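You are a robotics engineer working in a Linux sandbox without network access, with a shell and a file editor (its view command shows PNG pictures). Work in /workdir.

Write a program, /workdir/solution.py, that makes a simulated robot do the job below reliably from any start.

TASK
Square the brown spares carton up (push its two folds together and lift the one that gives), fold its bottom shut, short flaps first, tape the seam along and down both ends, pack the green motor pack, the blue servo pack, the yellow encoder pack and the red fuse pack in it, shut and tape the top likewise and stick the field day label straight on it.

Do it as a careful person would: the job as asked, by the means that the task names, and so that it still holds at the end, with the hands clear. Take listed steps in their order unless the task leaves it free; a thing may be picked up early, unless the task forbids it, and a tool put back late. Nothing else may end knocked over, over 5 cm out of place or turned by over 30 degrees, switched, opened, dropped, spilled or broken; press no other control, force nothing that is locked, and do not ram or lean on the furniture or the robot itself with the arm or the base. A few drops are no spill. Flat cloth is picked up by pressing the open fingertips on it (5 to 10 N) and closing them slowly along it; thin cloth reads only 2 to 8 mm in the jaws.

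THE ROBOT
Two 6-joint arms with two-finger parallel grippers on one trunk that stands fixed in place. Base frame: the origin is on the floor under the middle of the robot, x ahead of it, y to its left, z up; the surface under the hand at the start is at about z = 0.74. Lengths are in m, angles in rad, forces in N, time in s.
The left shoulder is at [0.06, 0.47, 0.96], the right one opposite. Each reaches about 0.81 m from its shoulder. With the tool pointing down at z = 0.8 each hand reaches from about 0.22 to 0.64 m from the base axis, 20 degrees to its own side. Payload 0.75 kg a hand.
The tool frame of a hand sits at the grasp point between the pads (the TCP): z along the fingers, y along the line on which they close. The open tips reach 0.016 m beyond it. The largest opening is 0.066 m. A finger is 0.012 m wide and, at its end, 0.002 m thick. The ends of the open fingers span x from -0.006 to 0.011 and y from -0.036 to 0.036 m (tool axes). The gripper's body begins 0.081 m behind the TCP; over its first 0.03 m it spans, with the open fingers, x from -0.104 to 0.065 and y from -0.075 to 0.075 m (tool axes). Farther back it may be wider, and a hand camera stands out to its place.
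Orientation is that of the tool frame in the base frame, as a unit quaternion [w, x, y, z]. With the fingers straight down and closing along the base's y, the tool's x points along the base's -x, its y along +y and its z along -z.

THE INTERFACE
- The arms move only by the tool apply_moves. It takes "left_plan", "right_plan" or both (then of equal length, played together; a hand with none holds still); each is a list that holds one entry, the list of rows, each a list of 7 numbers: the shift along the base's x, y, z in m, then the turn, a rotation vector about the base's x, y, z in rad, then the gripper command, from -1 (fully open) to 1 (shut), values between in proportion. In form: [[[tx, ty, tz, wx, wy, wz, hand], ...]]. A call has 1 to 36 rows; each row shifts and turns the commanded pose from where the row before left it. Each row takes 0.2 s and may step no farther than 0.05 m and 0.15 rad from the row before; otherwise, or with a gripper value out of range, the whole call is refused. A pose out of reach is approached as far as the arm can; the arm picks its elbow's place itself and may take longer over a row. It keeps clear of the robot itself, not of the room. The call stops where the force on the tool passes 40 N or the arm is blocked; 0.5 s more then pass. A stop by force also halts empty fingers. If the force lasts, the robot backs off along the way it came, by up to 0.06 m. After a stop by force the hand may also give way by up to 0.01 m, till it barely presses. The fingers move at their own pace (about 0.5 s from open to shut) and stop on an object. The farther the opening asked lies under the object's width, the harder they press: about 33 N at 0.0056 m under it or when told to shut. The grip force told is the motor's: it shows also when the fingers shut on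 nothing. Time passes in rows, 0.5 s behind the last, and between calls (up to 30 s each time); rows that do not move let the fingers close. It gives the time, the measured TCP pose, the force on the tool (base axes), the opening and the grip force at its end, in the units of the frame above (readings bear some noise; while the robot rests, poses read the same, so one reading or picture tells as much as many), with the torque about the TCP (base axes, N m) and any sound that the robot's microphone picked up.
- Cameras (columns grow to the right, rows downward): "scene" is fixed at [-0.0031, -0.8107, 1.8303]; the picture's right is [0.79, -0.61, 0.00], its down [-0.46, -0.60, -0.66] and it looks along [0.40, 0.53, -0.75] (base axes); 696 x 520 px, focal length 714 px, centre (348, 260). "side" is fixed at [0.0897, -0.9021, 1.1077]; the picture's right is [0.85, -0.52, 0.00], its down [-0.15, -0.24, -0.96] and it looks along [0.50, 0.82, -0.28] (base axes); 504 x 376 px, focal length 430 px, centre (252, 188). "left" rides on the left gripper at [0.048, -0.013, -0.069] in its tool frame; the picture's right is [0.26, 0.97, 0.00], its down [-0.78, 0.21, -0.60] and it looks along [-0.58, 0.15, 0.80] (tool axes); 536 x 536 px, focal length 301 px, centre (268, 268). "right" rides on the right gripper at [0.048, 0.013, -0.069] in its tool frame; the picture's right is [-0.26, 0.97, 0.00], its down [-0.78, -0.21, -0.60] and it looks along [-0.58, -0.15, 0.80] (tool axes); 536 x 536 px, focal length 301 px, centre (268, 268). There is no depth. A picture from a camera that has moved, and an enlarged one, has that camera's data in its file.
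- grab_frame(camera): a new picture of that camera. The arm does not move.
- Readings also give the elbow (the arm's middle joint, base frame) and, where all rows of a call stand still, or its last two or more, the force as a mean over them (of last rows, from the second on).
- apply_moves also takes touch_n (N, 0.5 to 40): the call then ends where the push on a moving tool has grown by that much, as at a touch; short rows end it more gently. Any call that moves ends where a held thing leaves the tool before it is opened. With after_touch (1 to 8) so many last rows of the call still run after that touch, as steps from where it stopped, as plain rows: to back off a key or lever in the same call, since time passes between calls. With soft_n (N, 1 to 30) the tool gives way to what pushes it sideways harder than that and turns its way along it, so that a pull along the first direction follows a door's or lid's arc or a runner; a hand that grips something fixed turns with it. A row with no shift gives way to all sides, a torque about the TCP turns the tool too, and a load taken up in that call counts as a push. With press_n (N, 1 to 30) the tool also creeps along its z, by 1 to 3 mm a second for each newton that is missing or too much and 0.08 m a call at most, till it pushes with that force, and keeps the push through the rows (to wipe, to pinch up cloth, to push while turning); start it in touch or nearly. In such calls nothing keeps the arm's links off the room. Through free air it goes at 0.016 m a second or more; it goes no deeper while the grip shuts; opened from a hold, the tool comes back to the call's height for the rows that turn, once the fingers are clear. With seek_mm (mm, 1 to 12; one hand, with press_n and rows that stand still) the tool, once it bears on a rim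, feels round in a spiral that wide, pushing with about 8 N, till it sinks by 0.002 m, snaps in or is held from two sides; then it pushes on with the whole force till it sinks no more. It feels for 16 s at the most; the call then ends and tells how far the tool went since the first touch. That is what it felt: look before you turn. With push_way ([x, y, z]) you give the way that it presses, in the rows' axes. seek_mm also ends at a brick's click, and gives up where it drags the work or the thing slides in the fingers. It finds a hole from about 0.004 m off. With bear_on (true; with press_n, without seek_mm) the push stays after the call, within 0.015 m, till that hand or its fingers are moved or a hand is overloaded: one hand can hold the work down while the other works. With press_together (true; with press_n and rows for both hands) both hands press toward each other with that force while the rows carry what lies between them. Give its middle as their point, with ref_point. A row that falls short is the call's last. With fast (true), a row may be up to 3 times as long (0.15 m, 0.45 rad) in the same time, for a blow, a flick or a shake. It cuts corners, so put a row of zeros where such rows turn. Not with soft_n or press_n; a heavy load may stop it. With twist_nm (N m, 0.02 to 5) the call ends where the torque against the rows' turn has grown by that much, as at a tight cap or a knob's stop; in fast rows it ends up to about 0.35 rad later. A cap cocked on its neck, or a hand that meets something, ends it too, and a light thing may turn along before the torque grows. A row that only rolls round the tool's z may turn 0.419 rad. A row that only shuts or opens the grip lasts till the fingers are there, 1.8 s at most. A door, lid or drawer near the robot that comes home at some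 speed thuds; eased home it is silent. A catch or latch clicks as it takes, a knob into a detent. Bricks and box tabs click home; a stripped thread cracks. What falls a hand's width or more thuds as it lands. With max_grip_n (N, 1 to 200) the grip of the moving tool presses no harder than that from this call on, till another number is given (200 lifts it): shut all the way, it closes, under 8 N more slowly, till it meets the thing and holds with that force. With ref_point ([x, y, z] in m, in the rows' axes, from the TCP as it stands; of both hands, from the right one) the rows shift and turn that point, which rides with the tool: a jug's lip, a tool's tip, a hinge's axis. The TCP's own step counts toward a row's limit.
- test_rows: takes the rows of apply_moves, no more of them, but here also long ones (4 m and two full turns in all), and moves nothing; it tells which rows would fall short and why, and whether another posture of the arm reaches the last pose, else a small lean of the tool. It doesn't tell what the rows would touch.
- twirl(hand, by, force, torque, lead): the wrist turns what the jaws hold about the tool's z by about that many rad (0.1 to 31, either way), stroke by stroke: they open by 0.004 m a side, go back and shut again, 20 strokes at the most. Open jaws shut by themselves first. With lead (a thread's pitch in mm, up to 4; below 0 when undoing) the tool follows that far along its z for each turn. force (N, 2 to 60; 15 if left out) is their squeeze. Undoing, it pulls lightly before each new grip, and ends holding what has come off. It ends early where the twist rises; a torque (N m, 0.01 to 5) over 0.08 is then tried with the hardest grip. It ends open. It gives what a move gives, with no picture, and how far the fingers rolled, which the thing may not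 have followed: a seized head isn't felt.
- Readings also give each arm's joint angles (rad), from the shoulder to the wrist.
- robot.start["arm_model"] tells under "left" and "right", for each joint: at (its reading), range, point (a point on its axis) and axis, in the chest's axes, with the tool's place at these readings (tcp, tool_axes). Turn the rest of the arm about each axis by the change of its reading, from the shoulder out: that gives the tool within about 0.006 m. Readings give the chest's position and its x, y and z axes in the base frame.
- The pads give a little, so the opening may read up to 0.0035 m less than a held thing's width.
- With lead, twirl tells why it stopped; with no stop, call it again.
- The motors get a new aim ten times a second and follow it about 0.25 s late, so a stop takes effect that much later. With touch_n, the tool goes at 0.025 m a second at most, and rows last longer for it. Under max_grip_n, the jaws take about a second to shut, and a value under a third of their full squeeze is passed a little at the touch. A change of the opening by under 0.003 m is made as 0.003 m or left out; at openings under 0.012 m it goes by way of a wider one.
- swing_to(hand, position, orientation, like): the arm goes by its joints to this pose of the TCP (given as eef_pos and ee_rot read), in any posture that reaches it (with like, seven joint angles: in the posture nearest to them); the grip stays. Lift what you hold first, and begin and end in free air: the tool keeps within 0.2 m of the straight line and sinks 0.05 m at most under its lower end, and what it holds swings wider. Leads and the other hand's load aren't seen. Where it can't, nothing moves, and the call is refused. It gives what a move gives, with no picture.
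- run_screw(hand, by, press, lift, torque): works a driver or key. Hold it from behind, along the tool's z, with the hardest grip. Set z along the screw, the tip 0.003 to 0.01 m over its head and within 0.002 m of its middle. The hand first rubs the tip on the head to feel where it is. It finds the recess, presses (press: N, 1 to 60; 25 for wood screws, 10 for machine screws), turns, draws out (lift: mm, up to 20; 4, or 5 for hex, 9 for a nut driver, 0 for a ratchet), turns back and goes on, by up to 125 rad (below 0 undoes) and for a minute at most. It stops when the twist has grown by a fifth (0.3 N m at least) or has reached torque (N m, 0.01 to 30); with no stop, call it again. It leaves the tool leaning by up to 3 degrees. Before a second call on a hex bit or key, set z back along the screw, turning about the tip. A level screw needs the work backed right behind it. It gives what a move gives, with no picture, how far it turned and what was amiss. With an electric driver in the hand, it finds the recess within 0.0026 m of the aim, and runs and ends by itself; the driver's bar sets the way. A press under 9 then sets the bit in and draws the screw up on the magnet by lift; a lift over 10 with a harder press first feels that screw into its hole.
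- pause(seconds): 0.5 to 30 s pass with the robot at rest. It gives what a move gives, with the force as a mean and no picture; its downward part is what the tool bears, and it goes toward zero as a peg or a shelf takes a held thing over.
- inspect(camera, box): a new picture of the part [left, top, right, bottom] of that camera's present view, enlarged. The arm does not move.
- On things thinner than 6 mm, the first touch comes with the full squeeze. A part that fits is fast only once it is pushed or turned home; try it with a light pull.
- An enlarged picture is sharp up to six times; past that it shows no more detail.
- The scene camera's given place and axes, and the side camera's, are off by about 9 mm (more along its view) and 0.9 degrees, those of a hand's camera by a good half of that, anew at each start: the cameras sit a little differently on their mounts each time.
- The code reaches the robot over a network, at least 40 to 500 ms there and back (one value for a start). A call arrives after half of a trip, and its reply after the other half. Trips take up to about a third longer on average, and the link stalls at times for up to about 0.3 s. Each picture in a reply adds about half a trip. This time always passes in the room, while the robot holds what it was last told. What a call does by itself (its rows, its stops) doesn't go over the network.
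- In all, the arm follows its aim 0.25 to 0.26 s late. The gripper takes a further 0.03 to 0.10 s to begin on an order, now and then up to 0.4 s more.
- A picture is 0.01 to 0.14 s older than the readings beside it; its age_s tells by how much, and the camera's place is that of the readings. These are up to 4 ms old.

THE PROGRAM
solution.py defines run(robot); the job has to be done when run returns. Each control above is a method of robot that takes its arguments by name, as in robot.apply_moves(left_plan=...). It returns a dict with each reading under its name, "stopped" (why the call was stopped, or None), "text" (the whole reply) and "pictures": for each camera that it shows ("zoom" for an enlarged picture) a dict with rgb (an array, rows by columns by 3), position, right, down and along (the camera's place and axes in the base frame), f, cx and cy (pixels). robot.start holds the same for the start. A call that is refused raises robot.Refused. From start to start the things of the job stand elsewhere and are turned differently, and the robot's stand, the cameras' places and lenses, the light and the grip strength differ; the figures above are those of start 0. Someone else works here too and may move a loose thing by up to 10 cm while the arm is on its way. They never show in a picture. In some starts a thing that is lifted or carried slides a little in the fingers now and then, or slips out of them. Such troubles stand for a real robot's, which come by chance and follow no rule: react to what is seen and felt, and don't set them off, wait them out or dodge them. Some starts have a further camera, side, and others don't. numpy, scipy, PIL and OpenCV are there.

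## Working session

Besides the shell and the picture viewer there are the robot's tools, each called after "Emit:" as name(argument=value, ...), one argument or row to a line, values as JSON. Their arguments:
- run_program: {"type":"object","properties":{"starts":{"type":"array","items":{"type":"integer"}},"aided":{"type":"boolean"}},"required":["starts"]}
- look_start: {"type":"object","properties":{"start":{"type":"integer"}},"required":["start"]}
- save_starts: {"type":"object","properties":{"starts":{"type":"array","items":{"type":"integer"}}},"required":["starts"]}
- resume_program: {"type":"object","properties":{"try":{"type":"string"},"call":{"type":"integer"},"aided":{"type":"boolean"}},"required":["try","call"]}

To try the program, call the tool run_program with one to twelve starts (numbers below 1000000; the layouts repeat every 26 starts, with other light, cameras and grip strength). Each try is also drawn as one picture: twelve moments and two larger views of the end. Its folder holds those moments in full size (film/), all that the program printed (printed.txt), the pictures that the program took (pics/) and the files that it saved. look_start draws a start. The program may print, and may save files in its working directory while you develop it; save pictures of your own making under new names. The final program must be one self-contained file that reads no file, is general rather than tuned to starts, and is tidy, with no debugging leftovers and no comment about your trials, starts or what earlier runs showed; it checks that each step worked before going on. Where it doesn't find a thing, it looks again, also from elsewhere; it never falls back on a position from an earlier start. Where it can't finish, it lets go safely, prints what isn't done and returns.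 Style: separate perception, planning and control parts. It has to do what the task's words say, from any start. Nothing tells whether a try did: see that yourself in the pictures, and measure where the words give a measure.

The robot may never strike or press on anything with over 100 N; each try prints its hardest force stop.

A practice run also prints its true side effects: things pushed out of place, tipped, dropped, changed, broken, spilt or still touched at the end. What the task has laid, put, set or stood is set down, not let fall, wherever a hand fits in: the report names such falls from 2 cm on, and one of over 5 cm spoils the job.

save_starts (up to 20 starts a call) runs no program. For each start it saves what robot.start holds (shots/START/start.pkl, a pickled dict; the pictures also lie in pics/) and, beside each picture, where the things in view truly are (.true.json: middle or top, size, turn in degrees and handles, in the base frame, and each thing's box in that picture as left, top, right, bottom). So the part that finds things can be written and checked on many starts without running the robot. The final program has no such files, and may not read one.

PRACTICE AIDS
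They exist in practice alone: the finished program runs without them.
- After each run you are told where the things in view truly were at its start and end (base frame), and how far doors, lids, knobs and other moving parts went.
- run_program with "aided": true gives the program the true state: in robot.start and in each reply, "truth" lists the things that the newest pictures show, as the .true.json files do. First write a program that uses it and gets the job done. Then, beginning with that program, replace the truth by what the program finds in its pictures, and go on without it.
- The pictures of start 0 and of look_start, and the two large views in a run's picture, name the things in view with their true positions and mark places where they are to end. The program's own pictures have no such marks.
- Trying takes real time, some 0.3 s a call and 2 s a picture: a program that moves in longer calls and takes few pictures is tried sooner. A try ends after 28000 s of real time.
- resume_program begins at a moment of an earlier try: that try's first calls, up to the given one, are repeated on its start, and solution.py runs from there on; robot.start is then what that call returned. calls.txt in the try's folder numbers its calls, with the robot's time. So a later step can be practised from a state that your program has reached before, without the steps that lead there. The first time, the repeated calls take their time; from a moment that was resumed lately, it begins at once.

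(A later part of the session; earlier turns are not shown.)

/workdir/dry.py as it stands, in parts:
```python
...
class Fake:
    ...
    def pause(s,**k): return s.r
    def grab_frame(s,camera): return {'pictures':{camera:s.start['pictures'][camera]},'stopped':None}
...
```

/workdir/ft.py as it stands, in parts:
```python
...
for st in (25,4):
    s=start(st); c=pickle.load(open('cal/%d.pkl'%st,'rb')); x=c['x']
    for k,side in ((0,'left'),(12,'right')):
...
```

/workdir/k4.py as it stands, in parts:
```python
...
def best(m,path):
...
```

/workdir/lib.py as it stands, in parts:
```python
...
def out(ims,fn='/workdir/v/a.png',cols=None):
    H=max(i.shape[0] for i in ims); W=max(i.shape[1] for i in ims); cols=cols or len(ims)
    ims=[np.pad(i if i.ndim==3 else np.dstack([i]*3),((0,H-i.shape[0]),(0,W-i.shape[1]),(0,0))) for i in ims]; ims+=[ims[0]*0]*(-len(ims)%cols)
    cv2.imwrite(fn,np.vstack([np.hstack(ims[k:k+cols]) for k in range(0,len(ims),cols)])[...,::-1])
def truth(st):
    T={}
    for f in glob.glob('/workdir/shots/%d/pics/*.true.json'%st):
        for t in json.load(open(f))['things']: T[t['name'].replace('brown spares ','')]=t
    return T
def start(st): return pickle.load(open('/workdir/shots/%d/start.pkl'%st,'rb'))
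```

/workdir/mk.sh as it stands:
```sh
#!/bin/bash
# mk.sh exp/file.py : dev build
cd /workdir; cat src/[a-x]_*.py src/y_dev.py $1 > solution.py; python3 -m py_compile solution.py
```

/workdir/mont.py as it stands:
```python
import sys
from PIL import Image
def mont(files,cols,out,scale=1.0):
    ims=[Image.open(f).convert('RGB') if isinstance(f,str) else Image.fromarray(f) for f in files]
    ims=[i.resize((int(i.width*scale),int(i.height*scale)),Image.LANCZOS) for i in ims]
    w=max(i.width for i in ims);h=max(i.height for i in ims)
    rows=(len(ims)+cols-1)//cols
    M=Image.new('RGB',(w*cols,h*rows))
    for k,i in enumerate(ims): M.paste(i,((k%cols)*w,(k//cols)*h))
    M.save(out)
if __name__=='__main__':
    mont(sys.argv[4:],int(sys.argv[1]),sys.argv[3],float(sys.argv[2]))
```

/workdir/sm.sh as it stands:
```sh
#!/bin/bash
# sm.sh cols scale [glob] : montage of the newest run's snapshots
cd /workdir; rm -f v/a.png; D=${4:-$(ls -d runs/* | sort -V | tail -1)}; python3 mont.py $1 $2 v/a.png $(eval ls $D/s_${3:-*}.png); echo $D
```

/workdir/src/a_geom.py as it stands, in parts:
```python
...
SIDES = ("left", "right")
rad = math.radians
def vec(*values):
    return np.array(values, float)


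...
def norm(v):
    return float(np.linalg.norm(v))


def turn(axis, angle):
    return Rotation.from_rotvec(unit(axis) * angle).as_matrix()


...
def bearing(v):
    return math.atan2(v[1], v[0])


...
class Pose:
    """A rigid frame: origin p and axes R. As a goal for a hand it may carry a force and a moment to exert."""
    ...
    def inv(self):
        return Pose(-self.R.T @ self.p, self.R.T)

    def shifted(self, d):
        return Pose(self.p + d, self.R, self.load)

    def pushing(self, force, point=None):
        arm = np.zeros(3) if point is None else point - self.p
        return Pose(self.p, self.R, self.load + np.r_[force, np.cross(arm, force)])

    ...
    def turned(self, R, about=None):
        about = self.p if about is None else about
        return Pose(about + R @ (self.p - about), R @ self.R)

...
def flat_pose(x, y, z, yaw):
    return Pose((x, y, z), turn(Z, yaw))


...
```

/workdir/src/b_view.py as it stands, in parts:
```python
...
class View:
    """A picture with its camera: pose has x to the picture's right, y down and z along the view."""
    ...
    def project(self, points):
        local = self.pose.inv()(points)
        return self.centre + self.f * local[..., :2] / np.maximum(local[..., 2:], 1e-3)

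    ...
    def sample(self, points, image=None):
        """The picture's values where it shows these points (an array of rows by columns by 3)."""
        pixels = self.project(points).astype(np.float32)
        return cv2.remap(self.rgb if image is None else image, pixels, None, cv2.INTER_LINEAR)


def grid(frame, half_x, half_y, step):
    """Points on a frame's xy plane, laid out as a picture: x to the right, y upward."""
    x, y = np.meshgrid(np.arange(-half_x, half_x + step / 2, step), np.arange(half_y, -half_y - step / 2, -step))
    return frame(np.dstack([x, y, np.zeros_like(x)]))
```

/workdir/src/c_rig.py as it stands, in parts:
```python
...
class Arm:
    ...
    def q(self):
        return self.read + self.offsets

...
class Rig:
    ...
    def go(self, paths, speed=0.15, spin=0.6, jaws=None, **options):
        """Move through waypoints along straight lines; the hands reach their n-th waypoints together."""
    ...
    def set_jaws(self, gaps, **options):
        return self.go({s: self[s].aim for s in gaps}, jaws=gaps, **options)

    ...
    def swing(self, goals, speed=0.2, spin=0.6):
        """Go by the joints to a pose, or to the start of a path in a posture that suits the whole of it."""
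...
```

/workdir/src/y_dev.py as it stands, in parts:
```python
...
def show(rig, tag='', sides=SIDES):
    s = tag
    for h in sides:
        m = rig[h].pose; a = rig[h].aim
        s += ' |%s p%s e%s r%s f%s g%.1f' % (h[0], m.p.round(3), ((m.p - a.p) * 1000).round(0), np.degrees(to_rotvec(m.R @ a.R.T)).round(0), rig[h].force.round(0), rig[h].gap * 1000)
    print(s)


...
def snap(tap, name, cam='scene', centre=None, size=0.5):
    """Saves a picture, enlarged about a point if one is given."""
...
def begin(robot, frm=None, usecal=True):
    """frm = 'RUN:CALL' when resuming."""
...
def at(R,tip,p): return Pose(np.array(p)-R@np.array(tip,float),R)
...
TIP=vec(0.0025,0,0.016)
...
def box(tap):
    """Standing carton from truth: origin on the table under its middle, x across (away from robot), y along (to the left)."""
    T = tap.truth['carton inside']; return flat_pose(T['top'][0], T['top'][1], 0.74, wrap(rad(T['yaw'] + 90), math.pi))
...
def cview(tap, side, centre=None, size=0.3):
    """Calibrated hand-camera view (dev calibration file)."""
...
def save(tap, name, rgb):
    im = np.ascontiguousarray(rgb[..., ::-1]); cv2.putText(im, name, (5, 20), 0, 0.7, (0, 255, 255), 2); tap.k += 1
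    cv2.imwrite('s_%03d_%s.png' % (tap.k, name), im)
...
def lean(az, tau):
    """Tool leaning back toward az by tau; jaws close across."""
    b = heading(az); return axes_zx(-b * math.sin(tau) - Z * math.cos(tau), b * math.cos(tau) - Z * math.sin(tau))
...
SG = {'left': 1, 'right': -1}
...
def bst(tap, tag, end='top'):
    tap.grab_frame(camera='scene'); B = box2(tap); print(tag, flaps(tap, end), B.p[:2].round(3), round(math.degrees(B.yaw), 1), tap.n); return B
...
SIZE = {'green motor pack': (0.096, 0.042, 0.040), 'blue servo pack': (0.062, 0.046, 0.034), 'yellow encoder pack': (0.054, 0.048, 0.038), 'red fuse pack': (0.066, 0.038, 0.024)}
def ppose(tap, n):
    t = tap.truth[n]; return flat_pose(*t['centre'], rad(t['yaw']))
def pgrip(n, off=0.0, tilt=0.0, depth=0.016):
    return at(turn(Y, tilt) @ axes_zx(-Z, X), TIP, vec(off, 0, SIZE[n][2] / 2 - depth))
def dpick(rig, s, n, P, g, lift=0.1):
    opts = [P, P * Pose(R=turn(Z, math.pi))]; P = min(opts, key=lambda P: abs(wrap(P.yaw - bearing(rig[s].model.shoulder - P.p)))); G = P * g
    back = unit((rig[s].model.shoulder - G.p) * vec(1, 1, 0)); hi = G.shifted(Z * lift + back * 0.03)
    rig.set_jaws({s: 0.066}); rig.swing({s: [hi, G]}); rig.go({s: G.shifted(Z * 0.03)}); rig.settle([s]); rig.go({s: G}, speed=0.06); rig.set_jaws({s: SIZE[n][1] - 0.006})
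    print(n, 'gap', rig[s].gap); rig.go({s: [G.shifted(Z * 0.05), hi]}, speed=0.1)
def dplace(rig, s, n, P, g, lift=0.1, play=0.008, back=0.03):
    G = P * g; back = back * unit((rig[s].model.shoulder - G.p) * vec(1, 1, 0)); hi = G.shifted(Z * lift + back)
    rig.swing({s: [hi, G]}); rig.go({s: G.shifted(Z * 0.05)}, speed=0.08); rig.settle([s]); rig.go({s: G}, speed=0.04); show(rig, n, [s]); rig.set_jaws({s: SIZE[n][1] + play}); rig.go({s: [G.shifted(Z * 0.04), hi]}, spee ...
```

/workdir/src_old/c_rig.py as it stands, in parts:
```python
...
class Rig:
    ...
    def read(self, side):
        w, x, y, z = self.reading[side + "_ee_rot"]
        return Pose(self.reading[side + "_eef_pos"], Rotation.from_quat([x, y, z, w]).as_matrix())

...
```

View /workdir/v/a.png

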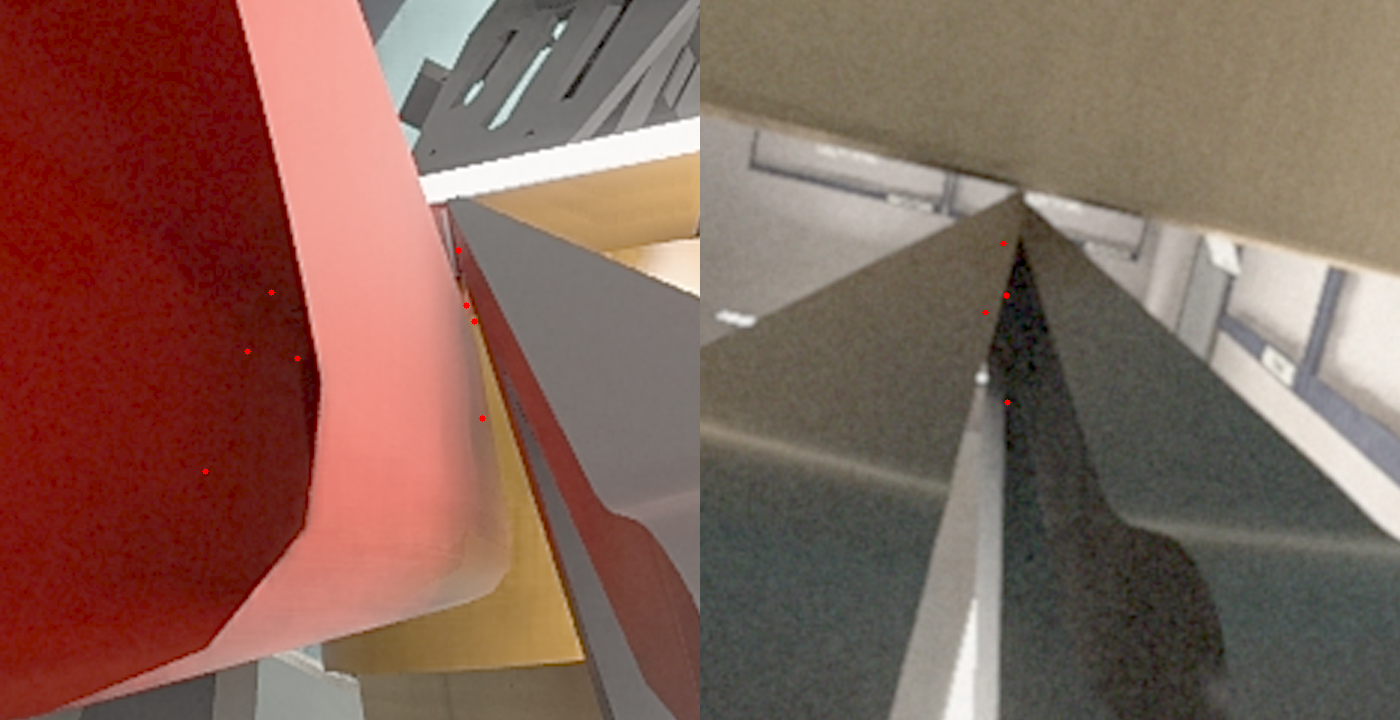

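```bash
cd /workdir; ls /tmp/ba2_* ; diff ba3.py ba4.py | head -40 | cut -c1-260; cat ba1.py | cut -c1-260; cat ba2.py | cut -c1-260 | head -40
```

```text
/tmp/ba2_014_start25.pkl
/tmp/ba2_014_start4.pkl
1c1
< import pickle,sys,glob
---
> import pickle,sys,glob,json
4,32c4,45
< def grav(m,q):
<     T,pts,ax=m.chain(q); ms=[(0.8,(pts[1]+pts[2])/2,2),(0.75,(pts[2]+pts[4])/2,4),(0.75,pts[4]+0.09*T.R[:,2],6)]
<     g=np.zeros(6)
<     for w,c,n in ms: g[:n]+=(np.cross(c-pts[:n],-9.81*w*Z)*ax[:n]).sum(1)
<     return g
< for name in ('014_start25','014_start4'):
<     views,P,pts,tr,cnt=pickle.load(open('/tmp/ba2_%s.pkl'%name,'rb')); first=pickle.load(open('runs/%s/first.pkl'%name,'rb'))
<     M={s:ArmModel(first['arm_model'][s],np.array(first['chest position'])) for s in SIDES}
<     D=[]
<     for v,p,c in zip(views,P,cnt):
<         if v['side'] in SIDES and c>=40:
<             s=v['side']; q=np.delete(v['q'],2); w,x,y,z=v['read'][s+'_ee_rot']; T=Pose(v['read'][s+'_eef_pos'],Rotation.from_quat([x,y,z,w]).as_matrix())
<             F=M[s].chain(q)[0]
<             D.append((s,q,np.sign(np.delete(v['dq'],2)),grav(M[s],q),T.inv()*Pose(*v['P']),Pose(*p),F.inv()*T))
<     print(name,len(D),'FK vs read mm/deg',np.abs([d[6].p for d in D]).max(0)*1000,np.degrees(np.abs([to_rotvec(d[6].R) for d in D]).max(0)))
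<     def res(x,use):
<         G=Pose(x[:3],from_rotvec(x[3:6])); out=[]
<         for s,q,sg,g,mount,B,corr in D:
<             o=x[7+12*(s=='right'):][:12]; dq=o[:6]+use[0]*x[31:37]*g+use[1]*x[37:43]*sg+use[2]*x[43:49]*np.tanh(g/0.05)
<             C=M[s].chain(q+dq)[0]*corr*mount*Pose(o[6:9],from_rotvec(o[9:12]))
<             c0=vec(.5,0,.74); Bp=Pose(c0+G.R@(B.p-c0)*(1+x[6])+G.p,G.R@B.R)
<             out.append(np.r_[(C.p-Bp.p)*1000,np.degrees(to_rotvec(C.R@Bp.R.T))*4])
<         return np.r_[np.ravel(out),x*3]
<     for use in ((0,0,0),(1,0,0),(1,1,0),(1,0,1),(1,1,1)):
<         r=least_squares(res,np.zeros(49),args=(use,),loss='soft_l1'); e=r.fun[:-49].reshape(-1,6); x=r.x
<         print(use,'rms mm',e[:,:3].std(0),'deg',e[:,3:].std(0)/4,'G',x[:3]*1000,np.degrees(x[3:6]),round(x[6],4))
<         if use in((0,0,0),(1,1,1)):
<             for k,s in enumerate(SIDES): o=x[7+12*k:][:12]; print('   ',s,'off deg',np.degrees(o[:6]),'mount',o[6:9]*1000,np.degrees(o[9:]))
<             print('    flex mrad/Nm',x[31:37]*1000,'backlash',x[37:43]*1000,'gback',x[43:49]*1000)
---
> name=sys.argv[1]; shift=float(sys.argv[2]) if len(sys.argv)>2 else 0
> views,P,pts,tr,cnt=pickle.load(open('/tmp/ba2_%s.pkl'%name,'rb')); first=pickle.load(open('runs/%s/first.pkl'%name,'rb'))
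> M={s:ArmModel(first['arm_model'][s],np.array(first['chest position'])) for s in SIDES}
> mount={}
> for s in SIDES:
import pickle,json,glob,sys,itertools
exec(open('src/a_geom.py').read())
d=glob.glob('runs/%s*'%sys.argv[1])[0]; first=pickle.load(open(d+'/first.pkl','rb'))
recs=[json.loads(l) for l in open(d+'/recs.jsonl')]
views=[]; files={s:sorted(glob.glob(d+'/pics/*_%s.png'%s)) for s in SIDES}; cnt={s:1 for s in SIDES}
prev={s:np.array(first[s+'_joint angles']) for s in SIDES}; cur=dict(prev)
for r in recs:
    if r['call']=='apply_moves':
        prev=cur; cur={s:np.array(r['read'][s+'_joint angles']) for s in SIDES}
    if r['call']=='grab_frame':
        s=list(r['pics'])[0]; c=r['pics'][s]
        views.append(dict(side=s,cam=c,file=files[s][cnt[s]],q=cur[s],dq=cur[s]-prev[s],read=r['read'])); cnt[s]+=1
for s in ('scene','side'):
    c=first['pictures'][s]; views.append(dict(side=s,cam={k:(v.tolist() if hasattr(v,'tolist') else v) for k,v in c.items() if k!='rgb'},file=d+'/pics/000_%s.png'%s))
masks={}
for s in SIDES:
    st=np.array([cv2.imread(v['file'],0) for v in views if v['side']==s]); m=(np.percentile(st,85,axis=0)<75).astype(np.uint8)
    masks[s]=255*(1-cv2.dilate(cv2.morphologyEx(m,cv2.MORPH_OPEN,np.ones((5,5))),np.ones((17,17))))
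sift=cv2.SIFT_create(contrastThreshold=0.012); cl=cv2.createCLAHE(2.0,(6,6))
for v in views:
    im=cl.apply(cv2.imread(v['file'],0)); k,e=sift.detectAndCompute(im,masks.get(v['side']))
    e=np.sqrt(e/e.sum(1,keepdims=True)); v['uv']=np.array([p.pt for p in k])+0.5-0.25; v['des']=e
    c=v['cam']; v['P']=Pose(c['position'],axes_zx(c['along'],c['right'])); v['n']=np.c_[(v['uv']-[c['cx'],c['cy']])/c['f'],np.ones(len(k))]
bf=cv2.BFMatcher(); pairs={}
for i,j in itertools.combinations(range(len(views)),2):
    a,b=views[i],views[j]
    m=[x[0] for x in bf.knnMatch(a['des'],b['des'],k=2) if x[0].distance<0.75*x[1].distance]
    if len(m)<12: continue
    ia=np.array([x.queryIdx for x in m]); ib=np.array([x.trainIdx for x in m])
    ra=a['n'][ia]@a['P'].R.T; rb=b['n'][ib]@b['P'].R.T; ra/=np.linalg.norm(ra,axis=1)[:,None]; rb/=np.linalg.norm(rb,axis=1)[:,None]
    t=unit(b['P'].p-a['P'].p); ok=np.abs(np.cross(ra,rb)@t)<0.15
    if ok.sum()<12: continue
    ia,ib=ia[ok],ib[ok]
    E,inl=cv2.findEssentialMat(a['n'][ia,:2],b['n'][ib,:2],np.eye(3),cv2.RANSAC,0.999,1.0/300)
    if inl is None or inl.sum()<12: continue
    inl=inl.ravel()>0; pairs[i,j]=(ia[inl],ib[inl])
for v in views: del v['des']; v['P']=(v['P'].p,v['P'].R)
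pickle.dump((views,pairs),open('/tmp/ba_%s.pkl'%sys.argv[1],'wb'))
print(len(views),len(pairs),[sum(len(p[0]) for k,p in pairs.items() if i in k) for i in range(len(views))])
import pickle,sys,glob
exec(open('src/a_geom.py').read())
from scipy.sparse import lil_matrix
np.set_printoptions(precision=2,suppress=True,linewidth=170)
views,pairs=pickle.load(open('/tmp/ba_%s.pkl'%sys.argv[1],'rb'))
V=len(views); print(V,len(pairs))
# tracks
par={}
def find(a):
    while par.setdefault(a,a)!=a: par[a]=par[par[a]]; a=par[a]
    return a
for (i,j),(ia,ib) in pairs.items():
    for a,b in zip(ia,ib): par[find((i,a))]=find((j,b))
tr={}
for k in list(par): tr.setdefault(find(k),[]).append(k)
tr=[t for t in tr.values() if len({v for v,_ in t})==len(t) and len(t)>=3]
print('tracks',len(tr),[sum(any(v==i for v,_ in t) for t in tr) for i in range(V)])
P0=[Pose(*v['P']) for v in views]
def tri(t,P):
    A=np.zeros((3,3));b=np.zeros(3)
    for v,k in t:
        d=unit(P[v].R@views[v]['n'][k]); M=np.eye(3)-np.outer(d,d); A+=M;b+=M@P[v].p
    return np.linalg.solve(A+1e-9*np.eye(3),b)
pts=np.array([tri(t,P0) for t in tr]); ok=np.array([all((P0[v].inv()(p))[2]>0.08 for v,_ in t) and norm(p-vec(.5,0,.8))<1.2 for t,p in zip(tr,pts)])
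tr=[t for t,o in zip(tr,ok) if o]; pts=pts[ok]
P=list(P0)
def lm(P,pts,tr,scale,it=25):
    vi=np.array([v for t in tr for v,_ in t]); pi=np.array([i for i,t in enumerate(tr) for _ in t]); ob=np.array([views[v]['n'][k][:2] for t in tr for v,k in t])
    f=np.array([v['cam']['f'] for v in views])[vi]; lam=1e-3
    def res(P,pts):
        R=np.array([p.R for p in P])[vi]; c=np.array([p.p for p in P])[vi]; d=pts[pi]-c; x=np.einsum('nji,nj->ni',R,d)
        return (x[:,:2]/x[:,2:]-ob)*f[:,None],x,R,d
    def prior(P): return np.array([np.r_[(a.p-b.p)/0.01,to_rotvec(a.R@b.R.T)/0.06] for a,b in zip(P,P0)])*0.3
    def cost(P,pts): return (scale**2*np.log1p((res(P,pts)[0]**2).sum(1)/scale**2)).sum()+(prior(P)**2).sum()
    c0=cost(P,pts)
    for _ in range(it):
        r,x,R,d=res(P,pts); w=1/(1+(r**2).sum(1)/scale**2)
        J=np.zeros((len(r),2,3)); J[:,0,0]=J[:,1,1]=1/x[:,2]; J[:,:,2]=-x[:,:2]/x[:,2:]**2; J*=f[:,None,None]
        Jp=np.einsum('nij,nkj->nik',J,R); Jc=np.concatenate([-Jp,np.cross(Jp,d[:,None,:])],2)
        U=np.zeros((V,6,6));np.add.at(U,vi,np.einsum('n,nij,nik->njk',w,Jc,Jc)); gu=np.zeros((V,6));np.add.at(gu,vi,np.einsum('n,nij,ni->nj',w,Jc,r))
```

```bash
cd /workdir; cat > exp/e35.py <<'E'
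def run(robot):
    tap,rig=begin(robot,'051:422'); dry=robot.start.get('dry'); tap.grab_frame(camera='scene'); B=flat_pose(0.41,-0.189,0.74,rad(26)); ex,ey=B.R[:,0],B.R[:,1]; ims=[]
    def overlay(side,tag):
        v=cview(tap,side); im=cv2.resize(v.rgb,None,fx=2,fy=2)
        for n in SIZE:
            P=ppose(tap,n); a,b,c=np.array(SIZE[n])/2
            for i in (1,-1):
                for j in (1,-1): cv2.circle(im,tuple(((v.project(P((i*a,j*b,c)))+0.5)*2).astype(int)),3,(255,0,255),-1)
        save(tap,tag,im[:760,150:920]); print(tag,rig[side].q.round(2))
    for tag,az,tau,p in (('insert',-64,8,(0.029,0,0.17)),('lean',-64,25,(0,0.0,0.2)),('nat',-150,10,(0.0,0,0.19)),('opp',116,8,(-0.02,-0.03,0.2))):
        rig.set_jaws({'right':0.066}); rig.swing({'right':at(lean(rad(az),rad(tau)),TIP,B(p))}); overlay('right',tag)
    H=0.099
    def short(s,th,r=0.036,dz=0,F=0):
        t=rad(th); k=SG[s]; R=lean(bearing(k*ey),rad(33 if k>0 else 28))
        return at(R,TIP,B((0,k*(0.112-r*math.sin(t)+0.006*math.cos(t)),H+r*math.cos(t)+0.004*math.sin(t)+dz))).pushing(F*(-k*ey*math.cos(t)-Z*math.sin(t)))
    arc=lambda s: [short(s,t,r=0.036+0.02*max(0,1-t/40),F=8*min(1,max(t,0)/53)) for t in np.linspace(-15,150,12)]
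    rig.set_jaws({s:0.02 for s in SIDES}); rig.swing({s:[short(s,-20,0.056,0.08)]+arc(s) for s in SIDES})
    rig.go({s:arc(s)[0] for s in SIDES}); bst(tap,'at'); rig.go({s:arc(s)[1:5] for s in SIDES},speed=0.04); bst(tap,'45'); rig.go({s:arc(s)[5:] for s in SIDES},speed=0.04); bst(tap,'150'); snap(tap,'short','scene',B((0,0,0.1)),0.5)
    rig.go({s:[short(s,100),short(s,55),short(s,55,dz=0.05)] for s in SIDES},speed=0.08); B2=bst(tap,'free'); B=B if dry else box(tap); ex,ey=B.R[:,0],B.R[:,1]; H=0.103
    def long(s,th,r=0.058,dz=0,F=0,da=0):
        t=rad(th); k=SG[s]; R=lean(bearing(k*ey),rad(55 if k>0 else 35))
        return at(R,TIP,B((k*(0.077-r*math.sin(t)+0.010*math.cos(t)+da),0.02-k*0.012,H+r*math.cos(t)+0.006*math.sin(t)+dz))).pushing(F*(-k*ex*math.cos(t)-Z*math.sin(t)))
    arc=lambda s,a,b: [long(s,t,r=0.058,F=6*min(1,max(0,(t+50)/53))) for t in np.linspace(a,b,5)[1:]]
    rig.set_jaws({s:0 for s in SIDES}); rig.swing({s:[long(s,-75,dz=0.08,da=0.035)]+arc(s,-75,90) for s in SIDES})
    rig.go({s:long(s,-75,da=0.035) for s in SIDES}); bst(tap,'at'); a=-75
    for b in (-30,10,45,90):
        rig.go({s:arc(s,a,b) for s in SIDES},speed=0.05); bst(tap,str(b)); a=b
        if b in (-30,90): snap(tap,'long%d'%b,'scene',B((0,0,0.1)),0.5)
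    rig.go({s:[long(s,70),long(s,30),long(s,30,dz=0.05)] for s in SIDES},speed=0.08); bst(tap,'free'); snap(tap,'free','scene',B((0,0,0.1)),0.5)
E
./mk.sh exp/e35.py; python3 dry.py 051:422 | cut -c1-200 | tail -22
```

```text
39  0.12  1.28 -1.46]
lean [ 0.48  0.3   1.56  0.44  1.28 -1.68]
nat [ 0.69  0.23  1.65 -0.02  1.07  0.17]
opp [ 0.67  0.27  1.57 -0.13  1.31  1.83]
at l=-0.0? r=-0.0? f=-63.5? b=-58.9? [ 0.413 -0.187] 27.9 439
45 l=-0.0? r=-0.0? f=-63.5? b=-58.9? [ 0.413 -0.187] 27.9 441
150 l=-0.0? r=-0.0? f=-63.5? b=-58.9? [ 0.413 -0.187] 27.9 443
free l=-0.0? r=-0.0? f=-63.5? b=-58.9? [ 0.413 -0.187] 27.9 446

Traceback (most recent call last):
  File "/workdir/dry.py", line 48, in <module>
    with contextlib.redirect_stdout(buf if len(sys.argv)<3 else sys.stdout): G['run'](f)
  File "/workdir/solution.py", line 659, in run
    rig.set_jaws({s:0 for s in SIDES}); rig.swing({s:[long(s,-75,dz=0.08,da=0.035)]+arc(s,-75,90) for s in SIDES})
  File "/workdir/solution.py", line 400, in swing
    raise Trouble("a move of the %s arm is out of reach" % side)
<run_path>.Trouble: a move of the left arm is out of reach
```

```bash
cd /workdir; python3 - <<'E'
s=open('exp/e35.py').read()
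s=s.replace("""        return at(R,TIP,B((k*(0.077-r*math.sin(t)+0.010*math.cos(t)+da),0.02-k*0.012,H+r*math.cos(t)+0.006*math.sin(t)+dz))).pushing(F*(-k*ex*math.cos(t)-Z*math.sin(t)))""",
"""        u=max(t,0); a=0.077-0.075*math.sin(t)+0.017*math.sin(u)+0.010*math.cos(u)+da; z=H+0.075*math.cos(t)-0.017*math.cos(u)+0.006*math.sin(u)+dz
        return at(R,TIP,B((k*a,0.05-k*0.012,z))).pushing(F*(-k*ex*math.cos(u)-Z*math.sin(u)))""").replace("-75,dz=0.08,da=0.035","-65,dz=0.06,da=0.012").replace("-75,da=0.035","-65,da=0.012").replace("-75","-65")
open('exp/e35.py','w').write(s)
E
./mk.sh exp/e35.py; python3 dry.py 051:422 | cut -c1-200 | tail -5
```

```text
dry ok, t=663
```

Emit:
resume_program(
  try="051_start25",
  call=422,
  aided=true,
)

```text
start 25: the program ran to its end; ended at 667 s after 41 calls; force stops 3, the hardest at 43 N; side effects: sp carton back top is still touched; sp carton front top is still touched; picture: runs/052_start25/film.png
truly, at the start (base frame, m): green motor pack middle [0.439, 0.077, 0.76], turned -136.0 degrees; brown spares carton inside top [0.475, -0.175, 0.818], turned -90.0 degrees; blue servo pack middle [0.533, 0.196, 0.757], turned -100.0 degrees; yellow encoder pack middle [0.448, 0.231, 0.759], turned -25.0 degrees; red fuse pack middle [0.541, 0.092, 0.752], turned -51.0 degrees; field day label middle [0.625, 0.07, 0.815], turned -90.0 degrees; brown spares carton left bottom flap middle [0.435, -0.14, 0.748], turned to 0.0 degrees (shut 90.0, open 0.0); brown spares carton front bottom flap middle [0.431, -0.175, 0.742], turned to 0.0 degrees (shut 90.0, open 0.0); brown spares carton left wall middle [0.52, -0.14, 0.748], turned to 2.0 degrees (shut 90.0, open 0.0); brown spares carton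 back bottom flap middle [0.431, -0.325, 0.751], turned to 0.0 degrees (shut 90.0, open 0.0); brown spares carton right bottom flap middle [0.435, -0.36, 0.744], turned to -0.0 degrees (shut 90.0, open 0.0); brown spares carton back wall middle [0.52, -0.325, 0.751], turned to 178.0 degrees (shut 90.0, open 0.0); brown spares carton left top flap middle [0.605, -0.14, 0.748], turned to 0.0 degrees (shut 90.0, open 0.0); brown spares carton front top flap middle [0.609, -0.175, 0.742], turned to 0.0 degrees (shut 90.0, open 0.0); brown spares carton right wall middle [0.52, -0.36, 0.744], turned to 2.0 degrees (shut 90.0, open 0.0)
truly, at the end (base frame, m): brown spares carton middle [0.516, -0.127, 0.792], turned -61.0 degrees; green motor pack middle [0.471, -0.142, 0.767], turned -63.0 degrees; blue servo pack middle [0.478, 0.376, 0.757], turned -173.0 degrees; yellow encoder pack middle [0.404, -0.156, 0.765], turned 120.0 degrees; red fuse pack middle [0.467, -0.142, 0.799], turned 120.0 degrees; field day label middle [0.625, 0.07, 0.815], turned -90.0 degrees; brown spares carton front top flap middle [0.514, -0.128, 0.881], turned to 4.5 degrees (shut 90.0, open 0.0); brown spares carton back top flap middle [0.385, -0.2, 0.881], turned to 5.5 degrees (shut 90.0, open 0.0); brown spares carton left top flap middle [0.411, -0.095, 0.858], turned to 60.6 degrees (shut 90.0, open 0.0); brown spares carton back wall middle [0.382, -0.202, 0.792], turned to 90.2 degrees (shut 90.0, open 0.0); brown spares carton left wall middle [0.395, -0.066, 0.792], turned to 89.8 degrees (shut 90.0, open 0.0); brown spares carton right top flap middle [0.485, -0.229, 0.848], turned to 77.0 degrees (shut 90.0, open 0.0); brown spares carton left bottom flap middle [0.413,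 -0.1, 0.745], turned to 89.7 degrees (shut 90.0, open 0.0); brown spares carton right wall middle [0.503, -0.262, 0.792], turned to 89.8 degrees (shut 90.0, open 0.0); label feeder middle [0.661, 0.07, 0.777], turned -90.0 degrees; parcel tape roll middle [0.63, 0.28, 0.764], turned 90.0 degrees
truly, parts that move: brown spares carton left bottom flap turns from 90 (shut) to 0 (open) degrees: 0 at the start, 0 to 89.9 on the way, 89.7 at the end; brown spares carton front bottom flap turns from 90 (shut) to 0 (open) degrees: 0 at the start, 0 to 90.3 on the way, 90.1 at the end; brown spares carton left wall turns from 90 (shut) to 0 (open) degrees: 2 at the start, 2 to 89.9 on the way, 89.8 at the end; brown spares carton back bottom flap turns from 90 (shut) to 0 (open) degrees: 0 at the start, 0 to 90.2 on the way, 90.1 at the end; brown spares carton right bottom flap turns from 90 (shut) to 0 (open) degrees: -0 at the start, -0 to 89.9 on the way, 89.8 at the end; brown spares carton back wall turns from 90 (shut) to 0 (open) degrees: 178 at the start, 90.1 to 178 on the way, 90.2 at the end; brown spares carton left top flap turns from 90 (shut) to 0 (open) degrees: 0 at the start, 0 to 110.4 on the way, 60.6 at the end; brown spares carton front top flap turns from 90 (shut) to 0 (open) degrees: 0 at the start, -123.7 to 5.3 on the way, 4.5 at the end
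insert [ 0.61  0.44  1.4   0.14  1.28 -1.46]
lean [ 0.48  0.32  1.56  0.45  1.29 -1.68]
nat [ 0.69  0.25  1.65 -0.03  1.08  0.18]
opp [ 0.68  0.28  1.56 -0.14  1.34  1.83]
at l=-0.0 r=-0.0 f=-63.5 b=-58.9 [ 0.413 -0.187] 27.9 439
45 l=36.4 r=47.7 f=-63.5 b=-58.9 [ 0.413 -0.187] 27.9 441
150 l=110.4 r=142.5 f=-63.5? b=-58.9? [ 0.413 -0.187] 27.6 443
free l=60.3 r=77.1 f=-63.5 b=-58.9 [ 0.415 -0.191] 27.6 446
at l=60.3 r=77.1 f=-65.0 b=-58.9 [ 0.415 -0.191] 27.6 450
-30 l=60.3 r=77.1 f=-30.3 b=-28.6 [ 0.414 -0.19 ] 28.6 452
10 l=60.3 r=77.0 f=5.3 b=5.6 [ 0.417 -0.187] 31.4 455
45 l=60.4 r=77.0 f=5.2 b=1.6 [ 0.44  -0.173] 32.0 457
90 l=60.5 r=77.0 f=4.3 b=5.5 [ 0.444 -0.17 ] 33.1 459
free l=60.6 r=77.0 f=4.7 b=5.5 [ 0.453 -0.162] 31.0 462
```

```bash
cd /workdir; ./sm.sh 4 0.6
```

```text
runs/052_start25
```

View /workdir/v/a.png

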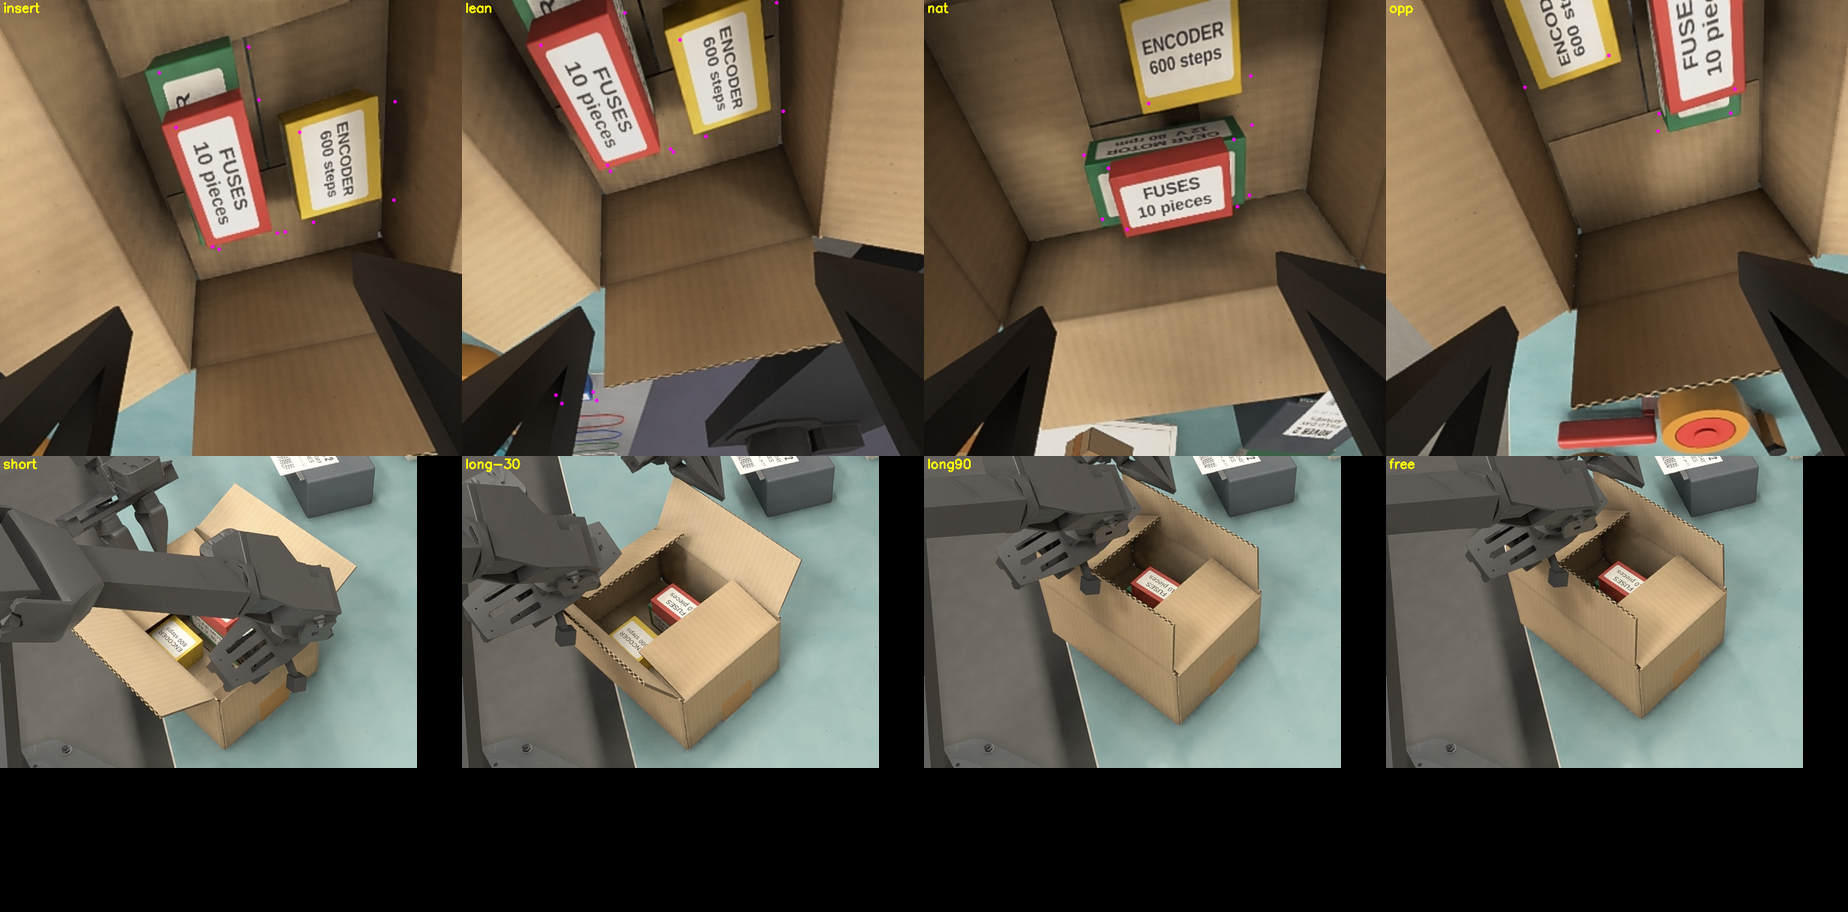

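```bash
cd /workdir; cat > ft3.py <<'E'
exec(open('lib.py').read())
ims=[]
for st in (25,4):
    views=pickle.load(open('/tmp/ba2_014_start%d.pkl'%st,'rb'))[0]; c=pickle.load(open('cal/%d.pkl'%st,'rb')); T=truth(st)
    for n,side in (('yellow encoder pack','left'),('red fuse pack','left'),('red fuse pack','right'),('field day label','right')):
        t=T[n]; F=flat_pose(*t['centre'],0).shifted(Z*t['size'][2]/2); best=None
        for v,(p,R) in zip(views,c['cams']):
            if v['side']==side:
                V=View(dict(v['cam'],rgb=cv2.imread(v['file'])[...,::-1]),Pose(p,R)); u=V.project(F.p)
                if 60<u[0]<476 and 40<u[1]<200:
                    d=norm(p-F.p)
                    if best is None or d<best[0]: best=d,V
        if best is None: continue
        im=best[1].sample(grid(F,0.06,0.06,0.0004)).copy(); B=flat_pose(0,0,0,rad(t['yaw'])); a,b=np.array(t['size'][:2])/2
        cv2.polylines(im,[np.array([((B((i*a,j*b,0))[:2]*[1,-1]+0.06)/0.0004).round() for i,j in ((1,1),(1,-1),(-1,-1),(-1,1))]).astype(int)],True,(255,0,255),1); cv2.putText(im,'%d %s'%(st,side),(3,15),0,0.5,(255,255,0)); ims.append(im)
out(ims,cols=4)
E
python3 ft3.py; python3 ba3.py | cut -c1-170
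```

```text
014_start25 49 FK vs read mm/deg [0.89 0.91 0.87] [0.12 0.18 0.15]
(0, 0, 0) rms mm [0.54 0.43 0.7 ] deg [0.12 0.08 0.05] G [0.35 4.08 4.39] [ 0.24 -0.03  0.5 ] 0.0059
    left off deg [-1.17 -0.42  0.    3.07 -0.65  6.93] mount [ 8.83 -2.66 -7.88] [-0.08 -1.62  2.36]
    right off deg [-0.75 -0.4  -0.05  2.77 -1.34 -5.24] mount [ 3.05 -5.66 -6.4 ] [ 0.29 -2.66  3.45]
    flex mrad/Nm [0. 0. 0. 0. 0. 0.] backlash [0. 0. 0. 0. 0. 0.] gback [0. 0. 0. 0. 0. 0.]
(1, 0, 0) rms mm [0.51 0.43 0.69] deg [0.11 0.07 0.05] G [0.69 4.01 4.75] [ 0.23 -0.08  0.5 ] 0.0062
(1, 1, 0) rms mm [0.45 0.43 0.68] deg [0.1  0.07 0.05] G [0.58 3.82 4.75] [ 0.22 -0.07  0.49] 0.006
(1, 0, 1) rms mm [0.51 0.43 0.69] deg [0.11 0.07 0.05] G [0.7  3.99 4.76] [ 0.23 -0.08  0.5 ] 0.0062
(1, 1, 1) rms mm [0.45 0.43 0.68] deg [0.1  0.07 0.05] G [0.59 3.81 4.77] [ 0.22 -0.07  0.49] 0.006
    left off deg [-1.15 -0.11  0.05  3.01 -0.65  3.38] mount [ 5.27 -2.97 -8.16] [-0.1   0.49 -0.5 ]
    right off deg [-0.77 -0.1   0.02  2.72 -1.35 -2.78] mount [ 0.64 -5.55 -6.72] [ 0.28 -1.18  1.46]
    flex mrad/Nm [-0.   -0.36 -0.75 -5.6  -6.1   1.  ] backlash [-0.14  0.08 -0.8  -0.57 -0.37  0.05] gback [ 0.   -3.76  1.29  0.13  0.04 20.03]
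014_start4 41 FK vs read mm/deg [0.77 0.85 0.74] [0.15 0.16 0.17]
(0, 0, 0) rms mm [0.5  0.6  0.83] deg [0.1  0.08 0.05] G [ 2.63 -3.29  5.11] [-0.54 -0.48 -0.04] 0.0017
    left off deg [-0.1   0.63 -0.67  0.36 -0.67  3.71] mount [ 4.71  0.74 -3.73] [ 0.73 -1.07  2.12]
    right off deg [ 0.57  0.45 -0.19 -2.06 -1.49 -2.72] mount [  4.99  -0.05 -13.23] [ 0.24 -1.13  1.19]
    flex mrad/Nm [0. 0. 0. 0. 0. 0.] backlash [0. 0. 0. 0. 0. 0.] gback [0. 0. 0. 0. 0. 0.]
(1, 0, 0) rms mm [0.48 0.58 0.83] deg [0.1  0.07 0.05] G [ 2.24 -3.34  4.77] [-0.55 -0.44 -0.04] 0.0018
(1, 1, 0) rms mm [0.48 0.58 0.83] deg [0.1  0.07 0.05] G [ 2.31 -3.39  4.83] [-0.55 -0.44 -0.05] 0.0017
(1, 0, 1) rms mm [0.48 0.58 0.83] deg [0.1  0.07 0.05] G [ 2.22 -3.32  4.78] [-0.55 -0.43 -0.04] 0.0018
(1, 1, 1) rms mm [0.48 0.57 0.83] deg [0.1  0.07 0.05] G [ 2.27 -3.38  4.85] [-0.55 -0.44 -0.05] 0.0017
    left off deg [-0.1   0.24 -0.34  0.38 -0.68  2.93] mount [ 4.03  0.66 -3.72] [ 0.74 -0.63  1.49]
    right off deg [ 0.58  0.03  0.15 -2.03 -1.48 -2.56] mount [  4.87  -0.08 -13.23] [ 0.23 -1.04  1.06]
    flex mrad/Nm [-0.    0.41 -0.58  1.12  2.28  1.48] backlash [-0.07 -0.43 -0.01 -0.05 -0.12 -0.13] gback [ 0.    4.82 -3.31  0.49 -0.52 29.74]
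```

View /workdir/v/a.png

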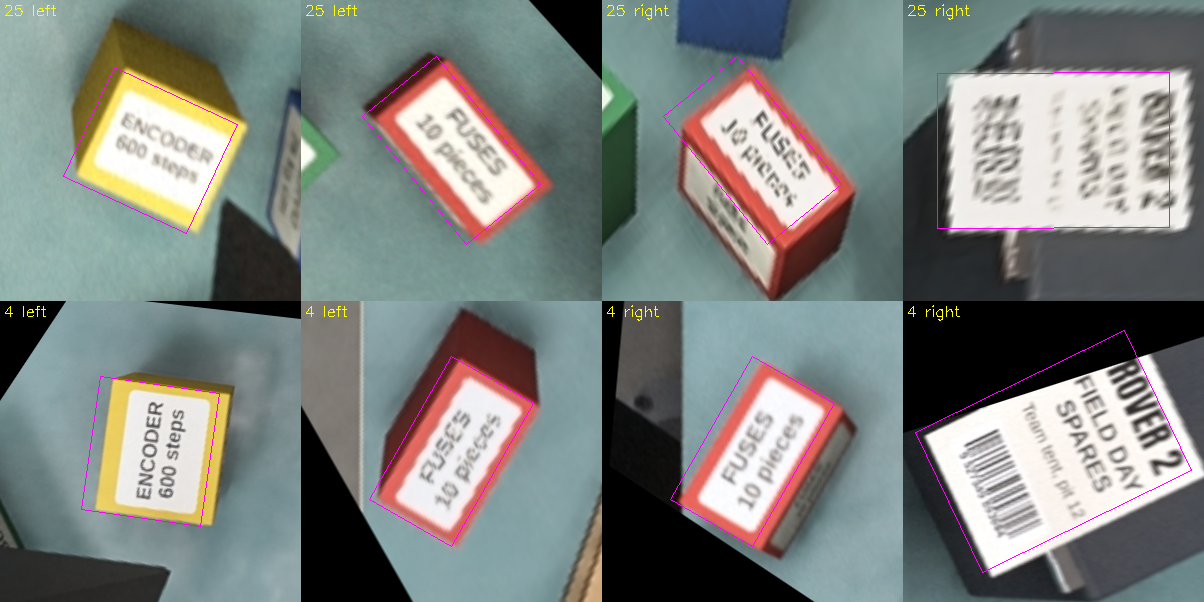

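```bash
cd /workdir; cat >> src/y_dev.py <<'E'
SH = vec(0.006, 0, 0)
def short(B, H, s, th, r=0.036, dz=0, F=0):
    ey = B.R[:, 1]; t = rad(th); k = SG[s]; R = lean(bearing(k * ey), rad(33 if k > 0 else 28))
    return at(R, TIP, B((0, k * (0.112 - r * math.sin(t) + 0.006 * math.cos(t)), H + r * math.cos(t) + 0.004 * math.sin(t) + dz))).pushing(F * (-k * ey * math.cos(t) - Z * math.sin(t)))
def long(B, H, s, th, dz=0, F=0, da=0):
    ex, ey = B.R[:, 0], B.R[:, 1]; t = rad(th); k = SG[s]; R = lean(bearing(k * ey), rad(55 if k > 0 else 35))
    u = max(t, 0); a = 0.077 - 0.075 * math.sin(t) + 0.017 * math.sin(u) + 0.010 * math.cos(u) + da; z = H + 0.075 * math.cos(t) - 0.017 * math.cos(u) + 0.006 * math.sin(u) + dz
    return at(R, TIP, B((k * a, 0.05 - k * 0.012, z))).pushing(F * (-k * ex * math.cos(u) - Z * math.sin(u)))
E
cat > exp/e36.py <<'E'
def run(robot):
    tap,rig=begin(robot,'051:385'); dry=robot.start.get('dry'); B=flat_pose(0.41,-0.189,0.74,rad(26)).shifted(SH)
    home={'left':at(lean(rad(150),rad(15)),TIP,(0.36,0.27,0.93)),'right':at(lean(rad(-150),rad(15)),TIP,(0.33,-0.3,1.0)).turned(turn(Z,rad(40)))}
    tap.truth['blue servo pack']=dict(centre=[0.478,0.376,0.757],yaw=-173)
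    for n,a,s,z,off,yaw in (('blue servo pack',-0.029,-0.04,0.007,-0.016,-90),('red fuse pack',0.029,0,0.047,0,180)):
        Hs=flat_pose(0.37,0.035,0.74+SIZE[n][2]/2,rad(210))
        dpick(rig,'left',n,ppose(tap,n).shifted(SH),pgrip(n)); dplace(rig,'left',n,Hs,pgrip(n)); rig.go({'left':home['left']})
        g=pgrip(n,off,rad(8)); dpick(rig,'right',n,Hs,g,0.2)
        x=0 if z>0.02 else rad(10)*np.sign(a); P=Pose(B((a,s,z+SIZE[n][2]/2+abs(x)*SIZE[n][1]/2)),B.R@turn(Y,-x)@turn(Z,rad(yaw)))
        dplace(rig,'right',n,P,g,0.2,back=0); bst(tap,'put'); print(B.inv()(ppose(tap,n).p+SH),tap.truth[n]['yaw'],n in tap.fresh)
    rig.go({'right':home['right']}); snap(tap,'packed','scene',B((0,0,0.1)),0.45); H=0.099
    arc=lambda s: [short(B,H,s,t,r=0.036+0.02*max(0,1-t/40),F=8*min(1,max(t,0)/53)) for t in np.linspace(-15,150,12)]
    rig.set_jaws({s:0.02 for s in SIDES}); rig.swing({s:[short(B,H,s,-20,0.056,0.08)]+arc(s) for s in SIDES})
    rig.go({s:arc(s)[0] for s in SIDES}); rig.go({s:arc(s)[1:] for s in SIDES},speed=0.04); rig.pause(10); bst(tap,'150'); show(rig)
    rig.go({s:[short(B,H,s,100),short(B,H,s,55),short(B,H,s,55,dz=0.05)] for s in SIDES},speed=0.08); B2=bst(tap,'free'); H=0.103
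    arc=lambda s,a,b: [long(B,H,s,t,F=6*min(1,max(0,(t+50)/80))) for t in np.linspace(a,b,5)[1:]]
    rig.set_jaws({s:0 for s in SIDES}); rig.swing({s:[long(B,H,s,-65,dz=0.06,da=0.012)]+arc(s,-65,90) for s in SIDES})
    rig.go({s:long(B,H,s,-65,da=0.012) for s in SIDES}); a=-65
    for b in (-10,20,45,90):
        rig.go({s:arc(s,a,b) for s in SIDES},speed=0.05); bst(tap,str(b)); show(rig); a=b
        if b==45 and not dry and tap.truth['carton front top flap']['now']<15: return
    rig.pause(8); snap(tap,'long','scene',B((0,0,0.1)),0.5)
    rig.go({s:[long(B,H,s,70),long(B,H,s,30),long(B,H,s,30,dz=0.05)] for s in SIDES},speed=0.08); bst(tap,'free'); snap(tap,'free','scene',B((0,0,0.1)),0.5)
E
./mk.sh exp/e36.py; python3 dry.py 051:385 | cut -c1-200 | tail -5
```

```text
dry ok, t=683
```

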